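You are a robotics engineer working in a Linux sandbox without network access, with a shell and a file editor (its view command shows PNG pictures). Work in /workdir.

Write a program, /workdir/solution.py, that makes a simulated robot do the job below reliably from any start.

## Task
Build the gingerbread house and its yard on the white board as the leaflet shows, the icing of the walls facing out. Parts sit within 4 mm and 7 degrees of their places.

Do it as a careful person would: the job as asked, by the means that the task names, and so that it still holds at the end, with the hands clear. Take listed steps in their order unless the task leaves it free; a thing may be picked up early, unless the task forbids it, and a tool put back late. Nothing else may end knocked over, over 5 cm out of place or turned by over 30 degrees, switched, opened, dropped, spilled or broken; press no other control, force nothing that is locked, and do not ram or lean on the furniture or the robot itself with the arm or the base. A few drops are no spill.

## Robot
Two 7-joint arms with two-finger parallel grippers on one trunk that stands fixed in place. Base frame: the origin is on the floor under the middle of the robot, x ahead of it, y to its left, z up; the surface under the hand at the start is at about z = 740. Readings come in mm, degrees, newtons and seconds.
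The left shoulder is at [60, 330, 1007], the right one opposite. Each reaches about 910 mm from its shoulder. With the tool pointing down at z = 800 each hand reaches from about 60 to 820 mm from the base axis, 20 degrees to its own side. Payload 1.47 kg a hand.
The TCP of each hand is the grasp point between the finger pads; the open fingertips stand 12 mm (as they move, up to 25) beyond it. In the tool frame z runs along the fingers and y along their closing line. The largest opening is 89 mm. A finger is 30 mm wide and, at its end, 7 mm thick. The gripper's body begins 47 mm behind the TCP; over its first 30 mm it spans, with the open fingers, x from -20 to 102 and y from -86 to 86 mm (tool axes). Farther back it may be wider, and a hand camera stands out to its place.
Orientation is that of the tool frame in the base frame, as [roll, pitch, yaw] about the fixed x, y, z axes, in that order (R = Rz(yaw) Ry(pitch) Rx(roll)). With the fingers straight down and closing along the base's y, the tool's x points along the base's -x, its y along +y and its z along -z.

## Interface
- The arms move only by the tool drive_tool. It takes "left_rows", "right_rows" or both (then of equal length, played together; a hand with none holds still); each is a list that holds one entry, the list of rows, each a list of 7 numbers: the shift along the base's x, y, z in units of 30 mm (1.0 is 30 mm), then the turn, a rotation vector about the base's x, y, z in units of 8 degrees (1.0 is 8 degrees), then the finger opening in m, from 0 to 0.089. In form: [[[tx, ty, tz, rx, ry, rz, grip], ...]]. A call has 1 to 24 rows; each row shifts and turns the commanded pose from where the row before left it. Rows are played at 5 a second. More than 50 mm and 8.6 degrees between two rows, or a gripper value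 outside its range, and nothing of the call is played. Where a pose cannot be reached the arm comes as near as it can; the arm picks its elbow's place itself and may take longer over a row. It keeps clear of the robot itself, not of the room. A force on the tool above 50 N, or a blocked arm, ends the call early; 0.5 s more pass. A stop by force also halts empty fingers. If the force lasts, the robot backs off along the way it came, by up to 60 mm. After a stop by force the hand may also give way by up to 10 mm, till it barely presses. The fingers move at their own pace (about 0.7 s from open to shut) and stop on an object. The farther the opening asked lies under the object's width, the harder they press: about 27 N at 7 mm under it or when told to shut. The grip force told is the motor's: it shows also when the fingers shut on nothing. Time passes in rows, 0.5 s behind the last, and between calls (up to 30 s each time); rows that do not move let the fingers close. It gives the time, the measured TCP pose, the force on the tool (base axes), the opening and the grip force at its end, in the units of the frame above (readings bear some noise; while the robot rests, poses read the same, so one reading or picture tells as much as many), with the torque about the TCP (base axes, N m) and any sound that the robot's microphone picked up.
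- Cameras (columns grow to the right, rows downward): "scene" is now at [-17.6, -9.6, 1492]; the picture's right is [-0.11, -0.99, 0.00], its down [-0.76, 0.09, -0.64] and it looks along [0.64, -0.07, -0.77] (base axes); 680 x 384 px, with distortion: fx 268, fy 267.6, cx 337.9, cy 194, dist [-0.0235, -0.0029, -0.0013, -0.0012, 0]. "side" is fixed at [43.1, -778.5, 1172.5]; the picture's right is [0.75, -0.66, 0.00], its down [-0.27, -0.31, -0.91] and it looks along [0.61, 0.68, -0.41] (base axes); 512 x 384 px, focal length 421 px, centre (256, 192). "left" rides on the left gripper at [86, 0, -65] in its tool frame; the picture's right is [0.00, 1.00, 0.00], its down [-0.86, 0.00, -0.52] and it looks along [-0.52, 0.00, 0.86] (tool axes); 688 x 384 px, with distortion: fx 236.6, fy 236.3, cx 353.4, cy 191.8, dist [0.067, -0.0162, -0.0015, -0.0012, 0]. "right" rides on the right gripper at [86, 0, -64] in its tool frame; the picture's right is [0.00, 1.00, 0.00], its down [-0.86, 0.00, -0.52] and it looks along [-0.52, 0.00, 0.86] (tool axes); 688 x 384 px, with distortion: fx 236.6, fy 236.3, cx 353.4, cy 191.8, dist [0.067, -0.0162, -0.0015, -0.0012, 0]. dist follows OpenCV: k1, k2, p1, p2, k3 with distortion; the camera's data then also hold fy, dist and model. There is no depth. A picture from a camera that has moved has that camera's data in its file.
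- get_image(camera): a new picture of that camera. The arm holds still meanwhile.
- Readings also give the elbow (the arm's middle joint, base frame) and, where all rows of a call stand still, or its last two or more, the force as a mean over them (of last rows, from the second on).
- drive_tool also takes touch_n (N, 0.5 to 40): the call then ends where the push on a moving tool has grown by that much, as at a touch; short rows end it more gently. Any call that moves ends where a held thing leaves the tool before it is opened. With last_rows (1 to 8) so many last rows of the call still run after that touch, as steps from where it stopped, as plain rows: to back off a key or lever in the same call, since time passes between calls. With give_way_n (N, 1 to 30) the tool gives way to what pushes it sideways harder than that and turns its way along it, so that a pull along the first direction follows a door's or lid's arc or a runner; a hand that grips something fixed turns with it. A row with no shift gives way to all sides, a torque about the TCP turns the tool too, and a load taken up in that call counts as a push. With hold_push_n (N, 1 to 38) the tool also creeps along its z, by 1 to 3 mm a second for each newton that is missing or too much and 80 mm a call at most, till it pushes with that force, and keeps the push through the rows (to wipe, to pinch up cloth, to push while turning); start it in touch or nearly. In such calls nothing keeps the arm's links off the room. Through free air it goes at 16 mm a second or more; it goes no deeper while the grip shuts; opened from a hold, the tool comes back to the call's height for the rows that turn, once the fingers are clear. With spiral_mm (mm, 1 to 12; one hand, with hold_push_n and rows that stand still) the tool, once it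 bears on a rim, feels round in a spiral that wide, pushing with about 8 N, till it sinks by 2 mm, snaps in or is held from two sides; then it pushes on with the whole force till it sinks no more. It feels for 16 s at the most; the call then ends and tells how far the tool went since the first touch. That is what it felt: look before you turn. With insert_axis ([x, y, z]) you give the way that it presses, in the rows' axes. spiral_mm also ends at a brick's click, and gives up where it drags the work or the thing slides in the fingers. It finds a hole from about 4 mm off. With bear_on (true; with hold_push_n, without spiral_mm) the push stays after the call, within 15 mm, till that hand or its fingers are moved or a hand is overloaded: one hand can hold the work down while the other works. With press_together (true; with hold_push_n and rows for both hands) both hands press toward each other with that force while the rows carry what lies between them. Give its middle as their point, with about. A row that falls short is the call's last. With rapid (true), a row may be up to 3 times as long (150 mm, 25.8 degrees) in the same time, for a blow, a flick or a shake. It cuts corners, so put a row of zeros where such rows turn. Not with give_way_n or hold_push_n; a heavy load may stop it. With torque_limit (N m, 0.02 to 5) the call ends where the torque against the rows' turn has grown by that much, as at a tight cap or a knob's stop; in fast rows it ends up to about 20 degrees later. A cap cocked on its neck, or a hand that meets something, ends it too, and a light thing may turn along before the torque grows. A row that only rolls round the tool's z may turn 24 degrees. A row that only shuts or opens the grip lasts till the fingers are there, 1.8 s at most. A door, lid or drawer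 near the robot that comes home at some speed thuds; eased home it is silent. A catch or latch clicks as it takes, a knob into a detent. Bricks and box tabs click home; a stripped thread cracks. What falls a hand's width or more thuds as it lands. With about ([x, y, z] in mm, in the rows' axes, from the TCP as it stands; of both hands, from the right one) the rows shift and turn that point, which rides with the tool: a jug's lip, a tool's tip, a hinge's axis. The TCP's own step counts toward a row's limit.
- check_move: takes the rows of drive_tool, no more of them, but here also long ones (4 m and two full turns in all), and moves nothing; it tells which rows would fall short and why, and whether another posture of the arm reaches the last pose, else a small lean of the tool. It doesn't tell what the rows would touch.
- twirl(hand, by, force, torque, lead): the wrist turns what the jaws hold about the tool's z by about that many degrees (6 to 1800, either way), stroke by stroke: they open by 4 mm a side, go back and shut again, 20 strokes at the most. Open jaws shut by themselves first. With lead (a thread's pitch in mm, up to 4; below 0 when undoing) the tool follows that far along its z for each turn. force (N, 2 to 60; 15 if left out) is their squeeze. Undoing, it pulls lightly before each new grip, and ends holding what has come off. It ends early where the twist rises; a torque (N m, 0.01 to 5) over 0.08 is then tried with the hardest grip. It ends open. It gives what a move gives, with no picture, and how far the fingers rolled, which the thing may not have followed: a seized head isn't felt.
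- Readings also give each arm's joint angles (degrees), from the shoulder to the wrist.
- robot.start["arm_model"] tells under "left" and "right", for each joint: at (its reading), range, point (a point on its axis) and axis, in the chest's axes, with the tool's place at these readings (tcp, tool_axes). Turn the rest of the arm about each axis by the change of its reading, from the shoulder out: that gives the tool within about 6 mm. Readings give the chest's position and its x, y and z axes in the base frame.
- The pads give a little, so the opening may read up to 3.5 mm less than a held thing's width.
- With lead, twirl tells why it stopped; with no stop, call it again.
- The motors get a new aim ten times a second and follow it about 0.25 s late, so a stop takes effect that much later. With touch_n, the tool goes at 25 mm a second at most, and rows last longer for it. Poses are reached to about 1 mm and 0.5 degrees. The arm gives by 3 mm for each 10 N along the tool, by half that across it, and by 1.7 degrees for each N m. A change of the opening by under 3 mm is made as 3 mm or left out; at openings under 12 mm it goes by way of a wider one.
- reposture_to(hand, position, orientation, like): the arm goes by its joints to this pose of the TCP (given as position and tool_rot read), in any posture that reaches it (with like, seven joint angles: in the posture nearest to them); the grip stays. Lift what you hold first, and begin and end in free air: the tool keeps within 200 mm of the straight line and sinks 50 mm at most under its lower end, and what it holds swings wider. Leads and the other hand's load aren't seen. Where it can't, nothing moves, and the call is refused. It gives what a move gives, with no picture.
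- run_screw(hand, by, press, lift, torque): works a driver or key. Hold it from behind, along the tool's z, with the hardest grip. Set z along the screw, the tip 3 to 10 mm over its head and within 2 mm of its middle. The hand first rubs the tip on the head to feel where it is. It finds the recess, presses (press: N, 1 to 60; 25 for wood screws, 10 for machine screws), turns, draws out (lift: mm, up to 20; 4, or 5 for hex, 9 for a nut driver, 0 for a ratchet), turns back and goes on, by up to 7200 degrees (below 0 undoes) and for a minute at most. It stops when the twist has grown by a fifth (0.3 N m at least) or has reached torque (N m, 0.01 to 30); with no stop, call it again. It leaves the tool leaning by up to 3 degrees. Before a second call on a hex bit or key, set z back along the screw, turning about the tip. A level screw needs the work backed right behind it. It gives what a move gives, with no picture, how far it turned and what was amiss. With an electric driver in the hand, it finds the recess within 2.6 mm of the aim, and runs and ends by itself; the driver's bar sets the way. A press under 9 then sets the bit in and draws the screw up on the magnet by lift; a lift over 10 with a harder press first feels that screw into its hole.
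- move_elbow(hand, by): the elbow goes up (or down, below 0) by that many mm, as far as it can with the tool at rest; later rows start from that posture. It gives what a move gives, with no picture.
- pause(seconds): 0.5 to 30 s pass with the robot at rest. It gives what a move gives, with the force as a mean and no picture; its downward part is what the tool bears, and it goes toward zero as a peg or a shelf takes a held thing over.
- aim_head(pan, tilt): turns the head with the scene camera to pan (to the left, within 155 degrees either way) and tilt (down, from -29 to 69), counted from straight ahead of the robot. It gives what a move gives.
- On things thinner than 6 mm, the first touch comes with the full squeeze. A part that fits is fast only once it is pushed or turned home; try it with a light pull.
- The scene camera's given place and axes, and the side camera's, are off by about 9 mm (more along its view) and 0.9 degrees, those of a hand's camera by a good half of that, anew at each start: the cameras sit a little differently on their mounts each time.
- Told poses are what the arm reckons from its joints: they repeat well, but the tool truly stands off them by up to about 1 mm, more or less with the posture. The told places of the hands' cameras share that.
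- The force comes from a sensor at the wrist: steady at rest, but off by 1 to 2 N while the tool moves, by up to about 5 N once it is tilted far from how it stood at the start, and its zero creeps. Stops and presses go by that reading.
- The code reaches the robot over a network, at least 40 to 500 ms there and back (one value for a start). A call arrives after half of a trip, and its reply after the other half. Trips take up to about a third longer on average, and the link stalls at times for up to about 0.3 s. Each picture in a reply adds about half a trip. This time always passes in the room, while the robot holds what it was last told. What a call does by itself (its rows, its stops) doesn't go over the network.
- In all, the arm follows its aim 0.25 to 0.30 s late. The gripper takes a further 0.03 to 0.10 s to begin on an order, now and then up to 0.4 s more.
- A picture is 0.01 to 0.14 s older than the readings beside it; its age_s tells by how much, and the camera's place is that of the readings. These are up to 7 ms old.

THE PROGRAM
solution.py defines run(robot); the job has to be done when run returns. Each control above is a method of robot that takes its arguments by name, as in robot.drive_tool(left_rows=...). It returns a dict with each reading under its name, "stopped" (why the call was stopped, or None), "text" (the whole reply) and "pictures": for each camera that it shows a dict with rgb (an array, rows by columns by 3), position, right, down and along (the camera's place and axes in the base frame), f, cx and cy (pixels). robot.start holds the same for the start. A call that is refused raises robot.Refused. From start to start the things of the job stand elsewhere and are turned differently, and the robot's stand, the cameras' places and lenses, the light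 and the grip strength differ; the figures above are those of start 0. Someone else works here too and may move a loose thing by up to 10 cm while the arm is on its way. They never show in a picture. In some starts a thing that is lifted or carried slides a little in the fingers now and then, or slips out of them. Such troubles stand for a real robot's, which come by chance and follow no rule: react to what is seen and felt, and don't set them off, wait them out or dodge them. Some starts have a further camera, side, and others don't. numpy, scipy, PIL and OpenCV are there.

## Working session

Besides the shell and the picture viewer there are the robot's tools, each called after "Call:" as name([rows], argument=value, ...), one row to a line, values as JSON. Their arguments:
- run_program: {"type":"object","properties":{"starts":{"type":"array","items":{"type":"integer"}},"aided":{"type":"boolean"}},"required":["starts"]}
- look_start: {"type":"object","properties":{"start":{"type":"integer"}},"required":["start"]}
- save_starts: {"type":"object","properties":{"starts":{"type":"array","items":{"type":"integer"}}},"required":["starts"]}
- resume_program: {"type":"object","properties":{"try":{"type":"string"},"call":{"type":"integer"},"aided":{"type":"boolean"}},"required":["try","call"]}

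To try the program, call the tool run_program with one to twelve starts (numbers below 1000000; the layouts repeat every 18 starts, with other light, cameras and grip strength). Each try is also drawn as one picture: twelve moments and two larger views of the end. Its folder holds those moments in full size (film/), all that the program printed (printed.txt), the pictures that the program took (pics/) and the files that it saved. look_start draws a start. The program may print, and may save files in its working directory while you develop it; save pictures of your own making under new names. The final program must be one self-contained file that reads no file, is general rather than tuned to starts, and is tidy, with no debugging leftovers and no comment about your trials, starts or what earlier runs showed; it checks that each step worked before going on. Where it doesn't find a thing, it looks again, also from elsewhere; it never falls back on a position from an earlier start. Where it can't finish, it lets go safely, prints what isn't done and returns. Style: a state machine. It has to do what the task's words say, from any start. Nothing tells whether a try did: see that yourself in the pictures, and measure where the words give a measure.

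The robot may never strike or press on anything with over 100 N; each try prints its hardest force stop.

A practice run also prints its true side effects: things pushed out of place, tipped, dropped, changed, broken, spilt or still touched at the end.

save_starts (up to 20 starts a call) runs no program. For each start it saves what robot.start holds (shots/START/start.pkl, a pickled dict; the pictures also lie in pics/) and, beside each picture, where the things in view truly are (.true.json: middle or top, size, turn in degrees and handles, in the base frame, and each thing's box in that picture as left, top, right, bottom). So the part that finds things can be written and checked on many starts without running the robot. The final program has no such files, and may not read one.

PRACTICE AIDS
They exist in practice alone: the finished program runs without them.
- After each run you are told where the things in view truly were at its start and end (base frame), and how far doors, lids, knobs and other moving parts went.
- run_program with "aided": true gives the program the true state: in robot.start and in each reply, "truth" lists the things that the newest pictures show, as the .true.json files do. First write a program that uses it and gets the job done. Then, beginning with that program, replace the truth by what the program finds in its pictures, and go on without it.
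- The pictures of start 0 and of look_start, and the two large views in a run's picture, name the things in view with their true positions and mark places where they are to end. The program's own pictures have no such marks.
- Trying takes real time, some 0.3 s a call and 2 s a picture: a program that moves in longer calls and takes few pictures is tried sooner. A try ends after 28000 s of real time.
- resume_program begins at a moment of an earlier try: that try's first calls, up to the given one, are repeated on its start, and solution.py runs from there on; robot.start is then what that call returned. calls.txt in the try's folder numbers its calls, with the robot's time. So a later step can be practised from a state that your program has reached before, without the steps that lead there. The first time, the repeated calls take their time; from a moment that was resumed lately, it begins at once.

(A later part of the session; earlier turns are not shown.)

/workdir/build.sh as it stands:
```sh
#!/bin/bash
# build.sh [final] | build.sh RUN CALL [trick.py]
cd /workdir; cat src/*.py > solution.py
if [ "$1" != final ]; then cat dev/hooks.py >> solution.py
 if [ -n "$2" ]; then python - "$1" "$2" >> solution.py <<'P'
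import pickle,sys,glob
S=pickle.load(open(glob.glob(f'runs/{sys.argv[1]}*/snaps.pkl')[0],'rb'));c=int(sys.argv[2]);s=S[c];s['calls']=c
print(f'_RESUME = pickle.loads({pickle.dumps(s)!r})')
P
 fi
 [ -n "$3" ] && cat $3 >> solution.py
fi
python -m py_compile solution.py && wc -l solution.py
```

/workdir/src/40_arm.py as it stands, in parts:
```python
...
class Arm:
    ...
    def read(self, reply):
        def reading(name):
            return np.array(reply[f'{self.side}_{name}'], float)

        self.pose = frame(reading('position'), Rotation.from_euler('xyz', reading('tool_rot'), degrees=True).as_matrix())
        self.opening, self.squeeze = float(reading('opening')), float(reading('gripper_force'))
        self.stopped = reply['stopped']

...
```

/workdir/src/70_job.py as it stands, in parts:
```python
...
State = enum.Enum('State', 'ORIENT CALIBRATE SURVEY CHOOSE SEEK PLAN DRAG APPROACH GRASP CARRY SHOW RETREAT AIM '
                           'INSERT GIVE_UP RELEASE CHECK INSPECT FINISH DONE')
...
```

```bash
cd /workdir && cat dev/dropall.py dev/drop1.py; cat sm | head -40
```

```text
_DROPPED=set()
def _TRICK(b, name):
    k=b.table.parts.index(b.part) if b.part else -1
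    if name=='finish' and b.part and not b.part.done and not b.tries['inspect',None] and k not in _SKIPPED:
        log('    GAVE UP Error',b.part.name);_SKIPPED.add(k);b.finish()
        if b.part.pose is None: b.part.put(shift(2000,0,740))
        b.part.seat=b.part.goal;b.early=[p for p in b.early if p is not b.part];return State.CHOOSE
    if name=='inspect' and _SKIPPED: return State.FINISH
    if name=='carry' and k not in _DROPPED:
        _DROPPED.add(k);arm=b.job.arm;rng=np.random.default_rng(int(abs(b.table.board.pose[0,3])*1000)+k)
        if rng.random()>_P(k): return
        look=arm.within_reach(shift(Z * LOOKOUT) @ b.tool_at(b.job.seat.entry + HOVER), LEAST_SPARE + 4)
        b.park(b.other(arm))
        route=plan_route(arm,look,Obstacles(b.table.bodies(b.part)),b.part,18) or [look]
        poses=[p for a,c in zip([arm.pose]+route,route) for p in arm.path(a,c,35)]
        n=max(1,int(len(poses)*min(1,rng.random()*1.25)))
        if n>2: arm.move(*poses[:n-2])
        g=arm.grip;arm.grip=open_for(b.job.width)+10;arm.drive(poses[max(0,n-2):n+1]);arm.set_grip(g)
        log('    SOUND DROPPED at'+str(apply(inverse(b.table.board.pose),b.part.middle).round().astype(int).tolist()).replace(' ',''));return b.missing()
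_SKIPPED=set()
_P=lambda k: .5

_DROPPED=set()
def _TRICK(b, name):
    k=b.table.parts.index(b.part) if b.part else -1
    if name=='choose' and b.part and b.part.done and k>=_LAST: return State.FINISH
    if name=='carry' and k in _DROP and k not in _DROPPED:
        _DROPPED.add(k);arm=b.job.arm;rng=np.random.default_rng(int(_G['calls']));u=_DROP[k]
        look=arm.within_reach(shift(Z * LOOKOUT) @ b.tool_at(b.job.seat.entry + HOVER), LEAST_SPARE + 4)
        route=plan_route(arm,look,Obstacles(b.table.bodies(b.part)),b.part,18) or [look]
        poses=[p for a,c in zip([arm.pose]+route,route) for p in arm.path(a,c,35)]
        n=max(1,int(len(poses)*(rng.random() if u is None else u)))
        if n>2: arm.move(*poses[:n-2])
        arm.grip=open_for(b.job.width)+10;arm.drive(poses[max(0,n-2):n+2]);arm.set_grip(0)
        log('    DROPPED at',apply(inverse(b.table.board.pose),b.part.middle));return b.missing()
#!/usr/bin/env python
# one line per transfer
import sys,re,glob
for d in sorted(sum((glob.glob(f'/workdir/runs/{a}*') for a in sys.argv[1:]),[])):
    print('==',d.split('/')[-1]);line='';st=''
    for l in open(d+'/log.txt'):
        m=re.match(r'(\d+)s #(\d+) (\w+) ?(.*)',l)
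        if m:
            st=m[3]
            if st=='PLAN': print(line);line=f"#{m[2]} {m[4].strip()}:"
            elif st in('APPROACH','GRASP','RELEASE','CHECK'): pass
            else: line+=' '+{'CARRY':'c','AIM':'a','INSERT':'i'}.get(st,st)
        elif ' cost ' in l: line+=' '+l.split()[0][0].upper()+l.split()[2]+('' if line.split(':')[0].split(' ',1)[1] in l else '>'+l.split(' to ')[1].split(' grasp')[0])
        elif 'push' in l: v=re.search(r'\[(.*?)\]',l)[1].split();line+=f"({float(v[2]):.0f}{'' if 'touch' in l else '!'})"
        elif 'TAKEN' in l: e=re.findall(r'err\[(.*?)\]',l);line+=' T'+st[:2].lower()+(str([round(max(abs(float(x)) for x in q.split())) for q in e]).replace(', ','>') if e else '')
        elif 'left the tool' in l: line+=' SLIP'
        elif 'STOP' in l: line+=' stop'
        elif 'SOUND' in l: line+=' '+l.split()[-1]
        elif 'move failed' in l: line+=' mf'
        elif 'NO ROUTE' in l: line+=' nr'
        elif l.startswith('END') or 'Error' in l: line+=' '+l.strip()
    print(line)
```

```bash
cd /workdir && python - <<'E'
s=open('dev/dropall.py').read()
s=s.replace("if name=='inspect' and _SKIPPED: return State.FINISH","if name=='inspect' and _SKIPPED: b.in_doubt=False;return State.CHOOSE")
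s=s.replace("_P=lambda k: .5","_P=lambda k: .45 if k not in (4,5) else 0")
open('dev/dropall.py','w').write(s)
E
./build.sh "" "" dev/dropall.py
```

```text
2399 solution.py
```

Call:
run_program(starts=[119,120,121], aided=true)

```text
start 119: the program ran to its end; ended at 2064 s after 904 calls; force stops 0; side effects: none; picture: runs/029_start119/film.png
truly, at the start (base frame, mm): snow board middle [536.0, -52.0, 749.0], turned -92.0 degrees; window gable middle [620.0, 375.0, 802.0], turned -89.0 degrees; door gable middle [622.0, 251.0, 802.0], turned -89.0 degrees; gingerbread wall middle [572.0, 374.0, 783.0], turned -89.0 degrees; gingerbread roof middle [484.0, 375.0, 758.0], turned 165.0 degrees; tree lower half middle [565.0, -345.0, 781.0], turned -90.0 degrees; tree upper half middle [610.0, -345.0, 783.0], turned -90.0 degrees; biscuit fence middle [520.0, -345.0, 769.0], turned -90.0 degrees; candy cane middle [596.0, -277.0, 782.0], turned 0.0 degrees; gingerbread wall middle [574.0, 250.0, 783.0], turned -89.0 degrees; gingerbread roof middle [475.0, 224.0, 758.0], turned -99.0 degrees; tree lower half middle [565.0, -425.0, 781.0], turned -90.0 degrees; tree upper half middle [610.0, -425.0, 783.0], turned -90.0 degrees; biscuit fence middle [520.0, -425.0, 769.0], turned -90.0 degrees; candy cane middle [596.0, -493.0, 782.0], turned 0.0 degrees; biscuit chimney middle [794.0, -339.0, 762.0], turned 7.0 degrees
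truly, at the end (base frame, mm): snow board middle [536.0, -52.0, 749.0], turned -92.0 degrees; window gable middle [621.0, -54.0, 800.0], turned 88.0 degrees; door gable middle [531.0, -52.0, 800.0], turned -92.0 degrees; gingerbread wall middle [577.0, -7.0, 781.0], turned 178.0 degrees; gingerbread roof middle [578.0, -12.0, 842.0], turned 88.0 degrees; tree lower half middle [467.0, 42.0, 779.0], turned 88.0 degrees; tree upper half middle [468.0, 43.0, 793.0], turned -2.0 degrees; biscuit fence middle [579.0, 56.0, 768.0], turned -2.0 degrees; candy cane middle [489.0, -7.0, 782.0], turned 88.0 degrees; gingerbread wall middle [574.0, -101.0, 781.0], turned -2.0 degrees; gingerbread roof middle [575.0, -94.0, 842.0], turned -92.0 degrees; tree lower half middle [461.0, -143.0, 779.0], turned 87.0 degrees; tree upper half middle [461.0, -142.0, 793.0], turned -2.0 degrees; biscuit fence middle [573.0, -163.0, 768.0], turned -1.0 degrees; candy cane middle [486.0, -95.0, 782.0], turned -92.0 degrees; biscuit chimney middle [576.0, -53.0, 875.0], turned 88.0 degrees
The house and its yard are built.

start 120: the program ran to its end; ended at 2226 s after 862 calls; force stops 0; side effects: house chimney on the floor; picture: runs/029_start120/film.png
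truly, at the start (base frame, mm): snow board middle [559.0, -36.0, 749.0], turned -95.0 degrees; window gable middle [708.0, 384.0, 802.0], turned -114.0 degrees; door gable middle [658.0, 270.0, 802.0], turned -114.0 degrees; gingerbread wall middle [664.0, 403.0, 783.0], turned -114.0 degrees; gingerbread roof middle [549.0, 454.0, 758.0], turned -114.0 degrees; tree lower half middle [565.0, -295.0, 781.0], turned -90.0 degrees; tree upper half middle [610.0, -295.0, 783.0], turned -90.0 degrees; biscuit fence middle [520.0, -295.0, 769.0], turned -90.0 degrees; candy cane middle [596.0, -227.0, 782.0], turned 0.0 degrees; gingerbread wall middle [614.0, 289.0, 783.0], turned -114.0 degrees; gingerbread roof middle [499.0, 340.0, 758.0], turned -114.0 degrees; tree lower half middle [565.0, -375.0, 781.0], turned -90.0 degrees; tree upper half middle [610.0, -375.0, 783.0], turned -90.0 degrees; biscuit fence middle [520.0, -375.0, 769.0], turned -90.0 degrees; candy cane middle [596.0, -443.0, 782.0], turned 0.0 degrees; biscuit chimney middle [353.0, -251.0, 762.0], turned -121.0 degrees
truly, at the end (base frame, mm): snow board middle [559.0, -36.0, 749.0], turned -95.0 degrees; window gable middle [645.0, -42.0, 800.0], turned 85.0 degrees; door gable middle [555.0, -35.0, 800.0], turned -95.0 degrees; gingerbread wall middle [602.0, 7.0, 781.0], turned 175.0 degrees; gingerbread roof middle [603.0, 2.0, 842.0], turned 85.0 degrees; tree lower half middle [495.0, 62.0, 779.0], turned -95.0 degrees; tree upper half middle [495.0, 62.0, 793.0], turned 175.0 degrees; biscuit fence middle [609.0, 70.0, 768.0], turned 175.0 degrees; candy cane middle [515.0, 12.0, 782.0], turned 85.0 degrees; gingerbread wall middle [595.0, -86.0, 781.0], turned -5.0 degrees;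 gingerbread roof middle [595.0, -79.0, 842.0], turned -95.0 degrees; tree lower half middle [480.0, -121.0, 779.0], turned 86.0 degrees; tree upper half middle [480.0, -122.0, 793.0], turned 175.0 degrees; biscuit fence middle [591.0, -149.0, 768.0], turned 175.0 degrees; candy cane middle [508.0, -76.0, 782.0], turned -95.0 degrees; biscuit chimney middle [598.0, 161.0, 13.0], turned 39.0 degrees
The house and its yard are built.

start 121: the program ran to its end; ended at 3008 s after 1376 calls; force stops 0; side effects: none; picture: runs/029_start121/film.png
truly, at the start (base frame, mm): snow board middle [604.0, 74.0, 749.0], turned -84.0 degrees; window gable middle [726.0, 522.0, 802.0], turned -90.0 degrees; door gable middle [725.0, 398.0, 802.0], turned -90.0 degrees; gingerbread wall middle [678.0, 523.0, 783.0], turned -90.0 degrees; gingerbread roof middle [594.0, 528.0, 758.0], turned 97.0 degrees; tree lower half middle [615.0, -195.0, 781.0], turned -90.0 degrees; tree upper half middle [660.0, -195.0, 783.0], turned -90.0 degrees; biscuit fence middle [570.0, -195.0, 769.0], turned -90.0 degrees; candy cane middle [646.0, -127.0, 782.0], turned 0.0 degrees; gingerbread wall middle [677.0, 399.0, 783.0], turned -90.0 degrees; gingerbread roof middle [551.0, 400.0, 758.0], turned -90.0 degrees; tree lower half middle [615.0, -275.0, 781.0], turned -90.0 degrees; tree upper half middle [660.0, -275.0, 783.0], turned -90.0 degrees; biscuit fence middle [570.0, -275.0, 769.0], turned -90.0 degrees; candy cane middle [646.0, -343.0, 782.0], turned 0.0 degrees; biscuit chimney middle [430.0, 116.0, 762.0], turned 173.0 degrees
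truly, at the end (base frame, mm): snow board middle [604.0, 74.0, 749.0], turned -84.0 degrees; window gable middle [599.0, 74.0, 800.0], turned -84.0 degrees; door gable middle [689.0, 84.0, 800.0], turned 96.0 degrees; gingerbread wall middle [639.0, 125.0, 781.0], turned -174.0 degrees; gingerbread roof middle [639.0, 120.0, 842.0], turned 96.0 degrees; tree lower half middle [523.0, 158.0, 779.0], turned -85.0 degrees; tree upper half middle [522.0, 159.0, 793.0], turned -172.0 degrees; biscuit fence middle [633.0, 186.0, 768.0], turned 6.0 degrees; candy cane middle [577.0, 79.0, 770.0], turned 30.0 degrees; gingerbread wall middle [648.0, 32.0, 781.0], turned 6.0 degrees; gingerbread roof middle [648.0, 38.0, 842.0], turned -84.0 degrees; tree lower half middle [542.0, -24.0, 779.0], turned -84.0 degrees; tree upper half middle [542.0, -25.0, 793.0], turned -174.0 degrees; biscuit fence middle [656.0, -30.0, 768.0], turned -174.0 degrees; candy cane middle [562.0, 25.0, 782.0], turned -84.0 degrees; biscuit chimney middle [643.0, 79.0, 875.0], turned -84.0 degrees
The house and its yard are built.
```

```bash
cd /workdir; ./sm 029 | grep -v ": [LR][0-9.]* c a i([-0-9]*)$"; ls runs | tail; wc -l src/*
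```

```text
== 029_start119
 ORIENT CALIBRATE SURVEY
#151 right wall: L1.3 c a i(0) INSPECT
#248 left fence: R2.8 c at[292,-5,130] SEEK INSPECT
#302 right fence: R2.7 c thud at[109,39,76] SEEK INSPECT
#339 right fence: R28.1>the other hand stop mf c
#395 right lower tree half: R1.4 c at[297,12,88] SEEK INSPECT
#427 right lower tree half: R20.1>the other hand c Tca[1>3] Tca[2>3]
#441 right lower tree half: L19.4 c a i(2)(1)
#538 right candy cane: R3.7 c at[438,77,115] SEEK INSPECT
#571 right candy cane: R28.3>the other hand SLIP mf c SEEK INSPECT
#603 right candy cane: R30.3>the other hand SLIP mf c SEEK INSPECT
#634 right candy cane: R30.3>the other hand DRAG stop mf stop mf SEEK
#653 right candy cane: R28.3>the other hand SLIP mf c SEEK INSPECT
#686 right candy cane: R28.3>the other hand DRAG stop mf mf SEEK
#705 right candy cane: R20.7>the other hand c
#716 right candy cane: L4.5 stop mf
#723 right candy cane: L7.6 stop mf
#730 right candy cane: L9.8 stop mf
#738 right candy cane: L11.5
#751 right candy cane: L13.5 Tap[9>6]
#754 right candy cane: L17.5>the other hand nr
#756 right candy cane: L17.9>the other hand c Tca[5>1] SHOW mf c Tca[5>0] SHOW Tsh[5>0] c
#805 red gumdrop: R7.1 c at[-31,-92,65] SEEK INSPECT
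#876 purple gumdrop: R7.2 c a i(-0) INSPECT FINISH END 2064s calls 904 pics 297 cpu 646 mem 504
== 029_start120
 ORIENT CALIBRATE SURVEY
#111 window gable: L1.6 c at[-394,111,110] SEEK INSPECT
#195 right wall: L1.7 c a i(0) INSPECT
#265 chimney: L1.8 c thud at[232,-188,117] SEEK FINISH GAVE UP Error chimney FINISH INSPECT
#359 right fence: R2.7 c at[125,35,101] SEEK INSPECT
#387 right fence: R11.7>the other hand c Tca[1>2]
#424 left lower tree half: R1.4 c at[10,-73,88] SEEK INSPECT
#474 right lower tree half: R1.4 c at[195,-26,88] SEEK INSPECT
#503 right lower tree half: R1.3 c a i(9)(8) SHOW c a i(8)(8) a i(10)(10) a i(8)(-0)
#575 right upper tree half: R3.7 c thud at[111,-59,134] SEEK INSPECT
#603 right upper tree half: R26.2>the other hand c
#617 right upper tree half: L7.6 c a i(2)(2)
#690 red gumdrop: R7.1 c at[-32,-92,65] SEEK INSPECT
#717 red gumdrop: R7.1 DRAG SEEK
#732 red gumdrop: R7.1 DRAG stop mf mf SEEK
#751 red gumdrop: R7.1 DRAG SEEK
#766 red gumdrop: R7.1 DRAG stop mf mf SEEK
#785 red gumdrop: R7.1 DRAG SEEK
#800 red gumdrop: R7.1 FINISH GAVE UP Error red gumdrop FINISH
#802 yellow gumdrop: R7.1 SEEK
#842 purple gumdrop: R7.2 c a i(-0) INSPECT FINISH END 2226s calls 862 pics 284 cpu 789 mem 526
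== 029_start121
 ORIENT CALIBRATE SURVEY
#90 door gable: L1.4 c thud at[-130,63,134] SEEK INSPECT
#143 window gable: L1.9 c thud at[-166,119,133] SEEK INSPECT
#179 window gable: L20.3>the other hand c Tca[8>1] Tca[32>3]
#221 left wall: L1.3 c a Tai[40>2] SHOW Tsh[36>6] c a i(12)(12) SHOW c a i(12)(12) a i(12)(12) a i(12)(12) a i(12)(12) a i(12)(12) SHOW c a i(12)(12) a i(23)(23)(23) a i(12)(12) a i(26)(26)(26) a i(15)(15) a i(26)(26)(26) GIVE_UP c a i(15)(15) SHOW SLIP mf c SEEK INSPECT Tin[8>0] Tin[50>61] SEEK SEEK
#456 window gable: L7.2>a rack c a i(-1)
#480 door gable: L22.0>the other hand c Tca[10>0] Tca[33>0]
#541 left wall: L13.1>the other hand c
#584 right wall: L1.4 c at[-315,107,100] SEEK INSPECT
#616 right wall: L1.4 c a i(2)(2) INSPECT
#757 left lower tree half: R1.4 c at[269,-17,107] SEEK INSPECT
#810 right lower tree half: R1.4 c at[221,-48,66] SEEK INSPECT
#894 right upper tree half: R3.7 c a Tai[1>25] SHOW c Tca[2>21] SHOW c Tca[2>22] a Tai[2>26] i(2)(2)
#932 left candy cane: R3.1 c a SLIP mf SEEK INSPECT
#967 left candy cane: R3.1 DRAG stop mf mf SEEK
#986 left candy cane: L24.6>a free spot c a i SEEK
#1017 left candy cane: L12.7>the other hand c
#1030 left candy cane: R5.0 c a SLIP mf SEEK INSPECT
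#1068 left candy cane: R5.0 DRAG nr SEEK
#1083 left candy cane: R5.0 DRAG nr SEEK
#1098 left candy cane: R5.0 DRAG nr SEEK
#1113 left candy cane: R5.0 DRAG nr SEEK
#1128 left candy cane: R5.0 FINISH GAVE UP Error left candy cane FINISH
#1130 right candy cane: R5.1 c a i(8)(8) SHOW c a i(7)(-1) Tch[1>1]
#1170 red gumdrop: R8.5 c thud at[222,69,115] SEEK INSPECT
#1197 red gumdrop: R8.4>a free spot c a i SEEK
#1228 red gumdrop: R7.1 Tap SEEK
#1269 yellow gumdrop: R7.1 c thud at[33,-95,114] SEEK INSPECT
#1299 yellow gumdrop: R8.0>a free spot c a i SEEK
#1356 purple gumdrop: L7.1 c Tca a i(-0) INSPECT FINISH END 3008s calls 1376 pics 436 cpu 889 mem 537
027_start109
028_start113
028_start114
028_start115
028_start116
028_start117
028_start118
029_start119
029_start120
029_start121
    99 src/10_geom.py
   147 src/20_shapes.py
   129 src/25_kit.py
    73 src/27_hand.py
   152 src/30_view.py
    77 src/33_fit.py
   115 src/35_search.py
   156 src/40_arm.py
   235 src/45_table.py
    80 src/50_grasps.py
   262 src/55_plan.py
   193 src/60_eyes.py
   526 src/70_job.py
  2244 total
```

```bash
cd /workdir; cat src/70_job.py
```

```text
# ------------------------------------------------------------------ the job

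State = enum.Enum('State', 'ORIENT CALIBRATE SURVEY CHOOSE SEEK PLAN DRAG APPROACH GRASP CARRY SHOW RETREAT AIM '
                           'INSERT GIVE_UP RELEASE CHECK INSPECT FINISH DONE')
# Pan and tilt of the head for another look.
GLANCES = [(0, 50), (28, 48), (-28, 48), (0, 38), (0, 62)]
# Places to look at for a part that isn't found.
SWEEP = [np.array([x, y, TABLE]) for y in (130, -130, 400, -400) for x in (480, 720)]
# Offsets along and across a part to try when it lands on the rim of its seat.
FEELING = [(0, 0), (0, 0), (0, 1.5), (0, -1.5), (2.5, 0), (-2.5, 0), (0, 3), (0, -3),
           (2.5, 1.5), (-2.5, -1.5), (-2.5, 1.5), (2.5, -1.5)]
LOOKOUT = 45.0
AWKWARD = 12.0
# The merits of a close sighting that end a search at once, and that will do when it has found nothing better.
CERTAIN, LIKELY = 0.85, 0.72


class Builder:
    """The state machine. Each state is a method of the same name that returns the next state."""

    def __init__(self, robot):
        self.robot, self.table = robot, Table()
        self.arms = [Arm(robot, side) for side in ('left', 'right')]
        self.eyes = Eyes(self.table)
        self.scene_correction, self.scene_white = np.eye(4), (1, 1, 1)
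        self.part = self.job = self.way_back = None
        self.in_doubt = False
        self.early, self.shunned = [], collections.defaultdict(list)
        self.tries, self.stage_tries = collections.Counter(), collections.Counter()

    # ---- helpers

    def again(self, what, most):
        """Counts a try at something with the present part; tells whether it is still allowed."""
        self.tries[what, self.part] += 1
        return self.tries[what, self.part] <= most

    def other(self, arm):
        return self.arms[arm is self.arms[0]]

    def load_of(self, arm):
        return next((part for part in self.table.parts if part.carrier is arm), None)

    def travel(self, arm, goal):
        """Takes a hand and its load through free air to a goal; the other hand makes way, unless it holds something."""
        other, load = self.other(arm), self.load_of(arm)
        if goal is not arm.home and not self.load_of(other):
            self.park(other)
        obstacles = Obstacles(self.table.bodies(load)).with_hand(other.pose, other.opening)
        for margin, care in ((18, {}), (6, {'stride': 20}), (1.5, {'stride': 5, 'touch_n': 6})):
            route = plan_route(arm, goal, obstacles, load, margin)
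            if route:
                return arm.move(*route, **care)
        return False

    def park(self, arm):
        if max(apart(arm.pose, arm.home)) > 15:
            if self.table.board.pose is not None and not self.travel(arm, arm.home):
                arm.move(arm.within_reach(shift(0, 0, max(0, 960 - arm.pose[2, 3])) @ arm.pose, 20), touch_n=10)
            arm.reposture(arm.home)

    def overview(self):
        for arm in self.arms[::-1]:
            self.park(arm)
        picture = self.robot.get_image(camera='scene')['pictures']['scene']
        return View(picture, told_camera(picture) @ self.scene_correction, self.scene_white)

    def look_at(self, spot, distance, count, arm=None, slant=0):
        """Pictures of a spot from several sides."""
        arm, views = arm or min(self.arms, key=lambda arm: length(spot - arm.shoulder)), []
        arm.grip = 20.0
        for pose in viewpoints(arm, spot, distance, slant, Obstacles(self.table.bodies())):
            if len(views) < count and self.travel(arm, pose):
                views.append(arm.look())
        return views

    def review(self):
        """Looks from the head whether the board or a rack has been moved; returns the picture."""
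        scene = self.overview()
        for carrier in (self.table.board, *self.table.racks):
            before = carrier.pose
            if self.eyes.follow(carrier, [scene], 50) and within(carrier.shape, before, carrier.pose, 14, 4):
                carrier.put(before)
        return scene

    def find(self, part, views, near=None):
        """Finds a part in the pictures or else in new ones from elsewhere, and makes sure of it from close by.

        near is where it may have fallen; without it, the part is taken to stand upright.
        """
        fallen, best, shown = near is not None, UNSEEN, []
        places = [near] + sorted(SWEEP, key=lambda place: length(place - near)) if fallen else SWEEP
        for place in places + [None]:
            guess = self.eyes.spot(part, views, near, 130, fallen).pose
            if guess is not None:
                part.put(guess)
                middle, close = part.middle, self.look_at(part.middle, 120, 3, slant=15)
                found = self.eyes.spot(part, close, middle, 25, fallen) if close else UNSEEN
                part.lose()
                views = views + close
                if merit(found) > merit(best):
                    best, shown = found, views
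            if merit(best) > CERTAIN or place is None:
                break
            views, near = self.look_at(place, 150, 8) if place is near else views[-4:] + self.look_at(place, 220, 2), place
        if merit(best) > LIKELY:
            self.table.register(part, best.pose)
            self.make_out_icing(part, shown)
        return part.pose is not None

    def make_out_icing(self, part, views):
        """Tells the sides of a gable or a wall apart, with more pictures if these show neither of them well."""
        if part.shape in (GABLE, WALL) and not self.eyes.read_icing(part, views):
            self.eyes.read_icing(part, self.look_at(part.middle, 180, 8))

    def picks(self, part, obstacles):
        return {arm: pick_end(arm, part, obstacles, self.shunned[part]) for arm in self.arms if arm is not part.giver}

    def holding(self):
        """Whether the jaws press on the part; a reading that says otherwise is taken once more."""
        arm = self.job.arm
        if arm.squeeze <= 2 or arm.opening <= self.job.width - 4.5:
            arm.set_grip(arm.grip)
        return arm.squeeze > 2 and arm.opening > self.job.width - 4.5

    def tool_at(self, height, along=0.0, across=0.0):
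        """The tool's pose that holds the part so high over its seat."""
        return self.job.seat.pose @ shift(along, across, height) @ self.job.place_turn @ inverse(self.part.local)

    def height(self):
        """How high the part is over its seat."""
        return (self.job.arm.pose - self.tool_at(0))[:3, 3] @ self.job.seat.axis

    @staticmethod
    def withdraw(arm):
        """Opens the jaws and backs off from what they held."""
        arm.set_grip(open_for(arm.job.width))
        arm.move(arm.pose @ shift(0, 0, -arm.job.back), stride=5, touch_n=6)

    def missing(self):
        """The part isn't where it was believed to be; if it has fallen, it may have hit others."""
        self.in_doubt |= self.part.done or bool(self.part.giver)
        self.part.lose()
        return State.SEEK

    def needs_showing(self, view):
        """Follows the part in the fingers. A thin one is seen edge-on there, which can't tell how it has slid."""
        pose = self.eyes.slid_pose(self.part, [view])
        if pose is not None and self.job.width > 10 and pose[2, 3] < self.part.pose[2, 3] + 0.7:
            self.part.put(pose, self.job.arm)
        return pose is not None and self.job.width < 10 and self.stage_tries['show'] < 2

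    def follow_seat(self, view, astray=0.0):
        """Measures what the part goes onto; tells whether that was found."""
        carrier = self.job.seat.carrier
        carrier = carrier and (carrier.carrier or carrier)
        return not carrier or self.eyes.follow(carrier, [view]) or bool(astray) and self.eyes.follow(carrier, [view], astray)

    # ---- getting to know the table

    def orient(self):
        """Finds the board, the racks and the leaflet roughly, from the head."""
        table = self.table
        for thing in (table.board, table.leaflet, *table.racks):
            thing.put(None)
        for glance in [None] + GLANCES:
            if glance:
                self.robot.aim_head(pan=glance[0], tilt=glance[1])
            view = self.overview()
            if table.board.pose is None:
                self.eyes.discover(table.board, view)
            if table.board.pose is not None:
                if self.scene_white == (1, 1, 1):
                    self.scene_white = tuple(white_of(view, table.board.pose))
                    view = self.overview()
                for rack in table.racks:
                    if rack.pose is None:
                        self.eyes.discover(rack, view)
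                if table.leaflet.pose is None:
                    self.eyes.discover_leaflet(view)
            if all(thing.pose is not None for thing in (table.leaflet, *table.racks)):
                break
        if any(rack.pose is None for rack in table.racks):
            return State.FINISH
        self.robot.aim_head(pan=bearing(table.board.middle), tilt=50)
        return State.CALIBRATE

    def calibrate(self):
        """Learns from the board how the cameras really sit."""
        board = self.table.board
        for arm in self.arms:
            arm.forget_calibration()
            views, fits = [], []
            for view in self.look_at(board.pose[:3, 3], 140, 6, arm):
                poses = board.pose @ scatter((14, 14, 10, 0, 0, 2.5), 2500)
                pose = search(BOARD, poses, [view], (9, 9, 9, 0.5, 0.5, 2), tries=3).pose
                found = fit(BOARD, pose, [view], (5, 5, 5, 2, 2, 2), pivot=pose)
                if found.support > 0.8:
                    views.append(view)
                    fits.append(found)
            correction, pose, misfits = calibrate(views, fits) if len(views) > 3 else (None, None, [np.inf])
            if max(misfits) > 7:
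                self.park(arm)
                return State.ORIENT if self.again('calibrate', 4) else State.FINISH
            arm.mount = inverse(pads_offset(views, correction, arm.opening)) @ arm.mount @ correction
            arm.white = np.mean([white_of(view, found.pose) for view, found in zip(views, fits)], 0)
            board.put(pose)
        return State.SURVEY

    def survey(self):
        """Measures the racks, tells the gables and their sides apart, and finds the loose parts."""
        table, scene = self.table, self.overview()
        seen = search(BOARD, table.board.pose @ scatter((20, 20, 8, 0, 0, 1), 5000), [scene], (8, 8, 4, 0.4, 0.4, 1))
        if seen.support > 0.7 and within(BOARD, seen.pose, table.board.pose, 65, 4):
            correction = inverse(scene.pose) @ table.board.pose @ inverse(seen.pose) @ scene.pose
            scene.pose, self.scene_correction = scene.pose @ correction, self.scene_correction @ correction
            self.eyes.discover_leaflet(scene)
        views = []
        for rack in table.racks:
            close = self.look_at(apply(rack.pose, (0, -70, 0)), 210, 3)
            if not close or not self.eyes.follow(rack, close, 14):
                self.overview()
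                return State.ORIENT if self.again('survey', 2) else State.FINISH
            views += close
        self.sort_gables(views)
        loose = [part for part in table.parts if part.seat is None]
        if not all(self.find(part, [scene] + views) or self.find(part, [scene], table.board.middle) for part in loose):
            return State.FINISH
        left, right = [part for part in loose if part.shape is ROOF]
        if left.pose[1, 3] < right.pose[1, 3]:
            left.local, right.local = right.local, left.local
        for part in loose:
            later = Obstacles(table.bodies_at_turn(part))
            if part.shape is not ROOF and not plan_transfer(self.picks(part, later), part.goal, later, AWKWARD):
                self.early.append(part)
        return State.CHOOSE

    def sort_gables(self, views):
        for part in self.table.parts:
            self.make_out_icing(part, views)
        door, window = [part for part in self.table.parts if part.shape is GABLE]
        if not self.eyes.door_on(door, views) and not self.eyes.door_on(window, views):
            views = self.look_at(door.carrier.middle, 180, 8)
        if self.eyes.door_on(door, views) < self.eyes.door_on(window, views):
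            door.local, door.seat, window.local, window.seat = window.local, window.seat, door.local, door.seat

    # ---- one part after the other

    def choose(self):
        """Takes the leaflet's next step, once nothing is lost or in doubt and no later part is in the way."""
        lost = [part for part in self.table.parts if part.pose is None]
        waiting = self.table.waiting
        if lost:
            self.part = lost[0]
            return State.SEEK
        if self.in_doubt and self.again('inspect', 4):
            return State.INSPECT
        for self.part in waiting[1:]:
            astray = self.table.floor(self.part.middle) == BOARD_TOP and not self.part.at_goal
            if (astray or self.part in self.table.over(waiting[0])) and self.again('clear', 1):
                self.early.insert(0, self.part)
        self.part = next(iter(self.early + waiting), None)
        return State.PLAN if self.part else State.FINISH

    def seek(self):
        """Looks for a lost part, first where it was last seen."""
        part, near = self.part, self.part.last_seen
        if not self.again('seek', 8):
            return State.FINISH
        scene, views = self.review(), self.look_at(near, 190, 3)
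        for carrier in (self.table.board, *self.table.racks):
            if views and length(carrier.middle - near) < 250:
                self.eyes.follow(carrier, views, 8)
        part.just_found = self.find(part, [scene] + views, near)
        return State.CHOOSE if part.just_found else State.FINISH

    def plan(self):
        """Chooses the arm and the grasp: straight to the goal if that goes well, else with a change of grip between."""
        part, obstacles = self.part, Obstacles(self.table.bodies(self.part))
        if not self.again('plan', 20):
            return State.FINISH
        picks = self.picks(part, obstacles)
        job = part not in self.early and plan_transfer(picks, part.goal, obstacles)
        awkward = job and job.cost > AWKWARD and not part.giver and self.again('relay', 4)
        if awkward or not job and any(pick.choices(1) for pick in picks.values()):
            fallen = part.pose[2, 2] < 0.7
            for planner in (plan_handover, plan_relay) if fallen or part not in self.early else [plan_relay]:
                job = planner(picks, self.arms, part, self.table, job.cost if job else 2 * HOPELESS) or job
        if job:
            self.job = job
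            return State.APPROACH
        if part.giver:
            self.job = part.giver.job
            return State.GIVE_UP
        if part in self.early:
            self.early.remove(part)
            return State.CHOOSE
        return State.DRAG if part.seat is None and self.again('drag', 5) else State.FINISH

    def drag(self):
        """Slides a fallen part that the fingers can't get round into the open, under a fingertip."""
        arm, tool, way = plan_drag(self.arms, self.part, self.table) or (None,) * 3
        if arm:
            arm.grip = 0.0
            if self.travel(arm, shift(25 * Z) @ tool):
                if not arm.move(shift(-5 * Z) @ tool, stride=2, touch_n=2) and arm.stopped:
                    arm.move(shift(way) @ arm.pose, stride=4, hold_push_n=3, touch_n=9)
                arm.move(shift(30 * Z) @ arm.pose, stride=5)
        return self.missing()

    def approach(self):
        """Goes to just before the grasp and makes sure that the part is there."""
        part, job, arm = self.part, self.job, self.job.arm
        arm.grip, planned, seat = open_for(job.width), part.pose, part.seat
        before = planned @ job.pick_turn @ job.grasp @ shift(0, 0, -job.back)
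        if not self.travel(arm, before):
            self.shunned[part].append(before)
            self.park(arm)
            return State.PLAN
        view = arm.look()
        if part.giver:
            there = self.eyes.follow_offer(part, [part.giver.look(), view])
        else:
            steady = part.carrier is None or self.eyes.follow(part.carrier, [view])
            there = steady and convincing(self.eyes.recognise(part, [view], True)) or part.just_found
        if not there or part.seat is not seat:
            return self.set_down(part.giver) if part.giver else self.missing()
        if not within(part.shape, planned, part.pose, 5, 5):
            return State.PLAN
        part.just_found = False
        return State.GRASP

    def grasp(self):
        """Goes in by touch, shuts the jaws, and frees the part from where it stood or from the other hand."""
        part, job, arm, source, giver = self.part, self.job, self.job.arm, self.part.source(), self.part.giver
        tool = part.pose @ job.pick_turn @ job.grasp
        before = tool @ shift(0, 0, -job.back)
        lying = part.shape in THIN and not giver and abs(part.pose[2, 1]) > 0.8
        if arm.settle(before) and (arm.settle(tool @ shift(0, 0, 1.2 * lying), stride=3, touch_n=4)
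                                   or max(apart(arm.pose, tool)) < 2.5):
            miss = step_between(tool, arm.pose)
            arm.set_grip(shut_for(part.shape, job.width))
            if self.holding() and arm.opening < job.width + 2:
                self.way_back = job._replace(seat=source, place_turn=inverse(source.pose) @ part.pose @ job.pick_turn)
                arm.job, part.carrier, part.seat = job, arm, None
                part.local = inverse(job.grasp @ motion(miss * (1, 0, 1, 0, 1, 0)))
                self.stage_tries.clear()
                if giver:
                    self.way_back = job
                    self.withdraw(giver)
                self.eyes.note_grip(part, arm.look())
                arm.move(shift(source.way_out()) @ arm.pose, stride=5, touch_n=15)
                return State.CARRY
            arm.set_grip(open_for(job.width))
        self.shunned[part].append(tool)
        arm.move(before, stride=5, touch_n=8)
        return State.PLAN if giver else self.missing()

    def carry(self):
        """Takes the part to a lookout over its seat and finds the seat from there."""
        arm = self.job.arm
        if self.holding():
            if self.needs_showing(arm.look()):
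                return State.SHOW
            lookout = arm.within_reach(shift(Z * LOOKOUT) @ self.tool_at(self.job.seat.entry + HOVER), LEAST_SPARE + 4)
            if self.job.seat.entry < 0:
                if self.travel(arm, self.tool_at(0)) and self.holding():
                    self.eyes.follow_offer(self.part, [arm.look()])
                    return State.PLAN
            elif self.travel(arm, lookout) and self.holding() and self.follow_seat(arm.look(), 45):
                return State.AIM
        if not self.holding():
            return self.missing()
        self.stage_tries['carry'] += 1
        return State.RETREAT if self.stage_tries['carry'] < 4 else State.GIVE_UP

    def show(self):
        """Holds the part up to the other hand's camera, which sees from the side how it sits in the fingers."""
        part, arm = self.part, self.job.arm
        other = self.other(arm)
        self.stage_tries['show'] += 1
        lean = np.r_[arm.split(arm.pose)[4:] @ turn(Z * (arm.split(arm.pose)[3] - 180))[:3, :3]]
        if self.travel(arm, tool_pose((*self.table.front + (0, 70 * arm.sign), 1000), 180, lean)) and self.holding():
            side_on = tool_pose((0, 0, 0), 90 * arm.sign, 55 * arm.sign * X)
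            other.grip = 89.0
            if other.move(shift(part.middle - apply(side_on, (10, 0, 170))) @ side_on):
                views = [arm.look(), other.look()]
                pose = self.eyes.slid_pose(part, views)
                if pose is not None:
                    part.put(pose, arm)
                self.eyes.note_grip(part, views[0])
            other.move(other.home)
        return State.CARRY

    def retreat(self):
        """Takes the arm back with its load, for a fresh posture and a look from the head."""
        if self.travel(self.job.arm, self.job.arm.home):
            self.review()
        return State.CARRY

    def aim(self):
        """Holds the part just over its seat and measures both there."""
        arm, height = self.job.arm, self.job.seat.entry + HOVER
        self.stage_tries['aim'] += 1
        if self.stage_tries['aim'] > len(FEELING) + 8:
            return State.GIVE_UP
        hover = self.tool_at(height)
        route = plan_route(arm, hover, Obstacles(self.table.bodies(self.part)), self.part, 2) or [hover]
        arrived = arm.move(*route, stride=5, touch_n=6)
        if not self.holding():
            return self.missing()
        if not arrived:
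            arm.move(shift(Z * 20) @ arm.pose, stride=5, touch_n=15)
            return State.SHOW if self.stage_tries['show'] < 4 else State.CARRY
        view = arm.look()
        if self.needs_showing(view):
            return State.SHOW
        self.follow_seat(view)
        return State.INSERT if max(apart(hover, self.tool_at(height))) < 4 else State.AIM

    def insert(self):
        """Lowers the part by touch until it bears on the bottom of its seat; one that isn't upright is just laid down."""
        part, seat, arm = self.part, self.job.seat, self.job.arm
        if seat.rest[2, 2] < 1:
            arm.move(self.tool_at(-1), stride=2, touch_n=3)
            return State.RELEASE if self.holding() else self.missing()
        offset, touched = FEELING[self.stage_tries['insert']], False
        self.stage_tries['insert'] += 1
        for height in [seat.entry + 4] + [height for height in (33, 16) if height < seat.entry]:
            if not arm.settle(self.tool_at(height, *offset), part.local[:3, 3], stride=3, touch_n=4):
                break
        for force in (3.5, 3.5 if part.shape in GUMDROPS.values() else 7):
            if self.holding() and self.height() > 1.5:
                arm.move(shift(-seat.axis * (self.height() + 6)) @ arm.pose, stride=1.4, touch_n=force)
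                touched |= bool(arm.stopped)
        if not self.holding():
            return self.missing()
        # A roof that has caught on just one tab swivels, and so stops only a little too high.
        leeway = 2.5 if part.shape is ROOF and seat is part.goal else min(0.6 * seat.entry or 4.5, 4.5)
        if touched and -4.5 < self.height() < leeway:
            return State.RELEASE
        arm.move(shift(seat.axis * (seat.entry + HOVER - self.height())) @ arm.pose, stride=4, touch_n=15)
        if self.stage_tries['insert'] in (1, 6) and self.job.width < 10:
            return State.SHOW
        return State.AIM if self.stage_tries['insert'] < len(FEELING) else State.GIVE_UP

    def give_up(self):
        """Takes the part back to where it came from, or else sets it down."""
        part, job, arm = self.part, self.job, self.job.arm
        if job is not self.way_back:
            self.shunned[part].append(self.way_back.seat.pose @ self.way_back.place_turn @ job.grasp)
            self.job, self.in_doubt = self.way_back, True
            self.stage_tries.clear()
            return State.CARRY
        return self.set_down(arm)

    def set_down(self, arm):
        """Leaves the part on whatever is below, to start afresh with it."""
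        self.park(self.other(arm))
        self.let_go(arm)
        self.in_doubt = True
        return self.missing()

    def let_go(self, arm):
        """Lowers the load until it bears on something, and opens the jaws there."""
        part = self.load_of(arm)
        drop = apply(part.pose, part.shape.edge)[:, 2].min() - TABLE
        arm.move(shift(-Z * (drop + 3)) @ arm.pose, stride=4, touch_n=3)
        part.put(part.pose)
        self.withdraw(arm)

    def release(self):
        """Lets go and backs off; a part that wasn't set down upright has to be found anew.

        The work is due to be looked over at the end, and before the roof goes on: that only fits on upright gables.
        """
        part, job = self.part, self.job
        self.table.register(part, job.seat.pose @ job.place_turn)
        self.withdraw(job.arm)
        self.early = [other for other in self.early if other is not part]
        waiting = self.table.waiting
        self.in_doubt |= not waiting or waiting[0].shape is ROOF and part.shape is not ROOF
        return self.missing() if job.seat.rest[2, 2] < 1 else State.CHECK

    def check(self):
        """Looks whether the part stayed where it was put; in doubt also from other sides."""
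        part, arm, seat, pose = self.part, self.job.arm, self.part.seat, self.part.pose
        views = []
        for more in (lambda: [arm.look()], lambda: self.look_at(part.middle, 130, 2, arm)):
            self.table.register(part, pose)
            views += more()
            if part.carrier:
                self.eyes.follow(part.carrier, views)
            if convincing(self.eyes.recognise(part, views)) and part.seat is seat:
                return State.CHOOSE
        return self.missing()

    def inspect(self):
        """Looks over the finished work from several sides; a part that isn't right in its place counts as lost."""
        table, self.in_doubt = self.table, False
        views = self.look_at(apply(table.board.pose, (0, 0, 40)), 170, 3)
        if views and self.eyes.follow(table.board, views, 10):
            for part in [part for part in table.parts if part.done and not any(other.done for other in table.over(part))]:
                found = self.eyes.recognise(part, views)
                if not part.done or found.samples > 60 and found.support < 0.35:
                    part.lose()
        return State.CHOOSE

    def finish(self):
        for arm in self.arms:
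            if self.load_of(arm):
                self.let_go(arm)
            self.park(arm)
        return State.DONE


def run(robot):
    builder, state = Builder(robot), State.ORIENT
    while state is not State.DONE:
        try:
            state = getattr(builder, state.name.lower())()
        except robot.Refused as refusal:
            print(f'Refused while in {state.name}: {refusal}')
            state = State.DONE if state is State.FINISH else State.FINISH
    undone = [part.name for part in builder.table.waiting]
    print('Not in place: ' + ', '.join(undone) if undone else 'The house and its yard are built.')
```

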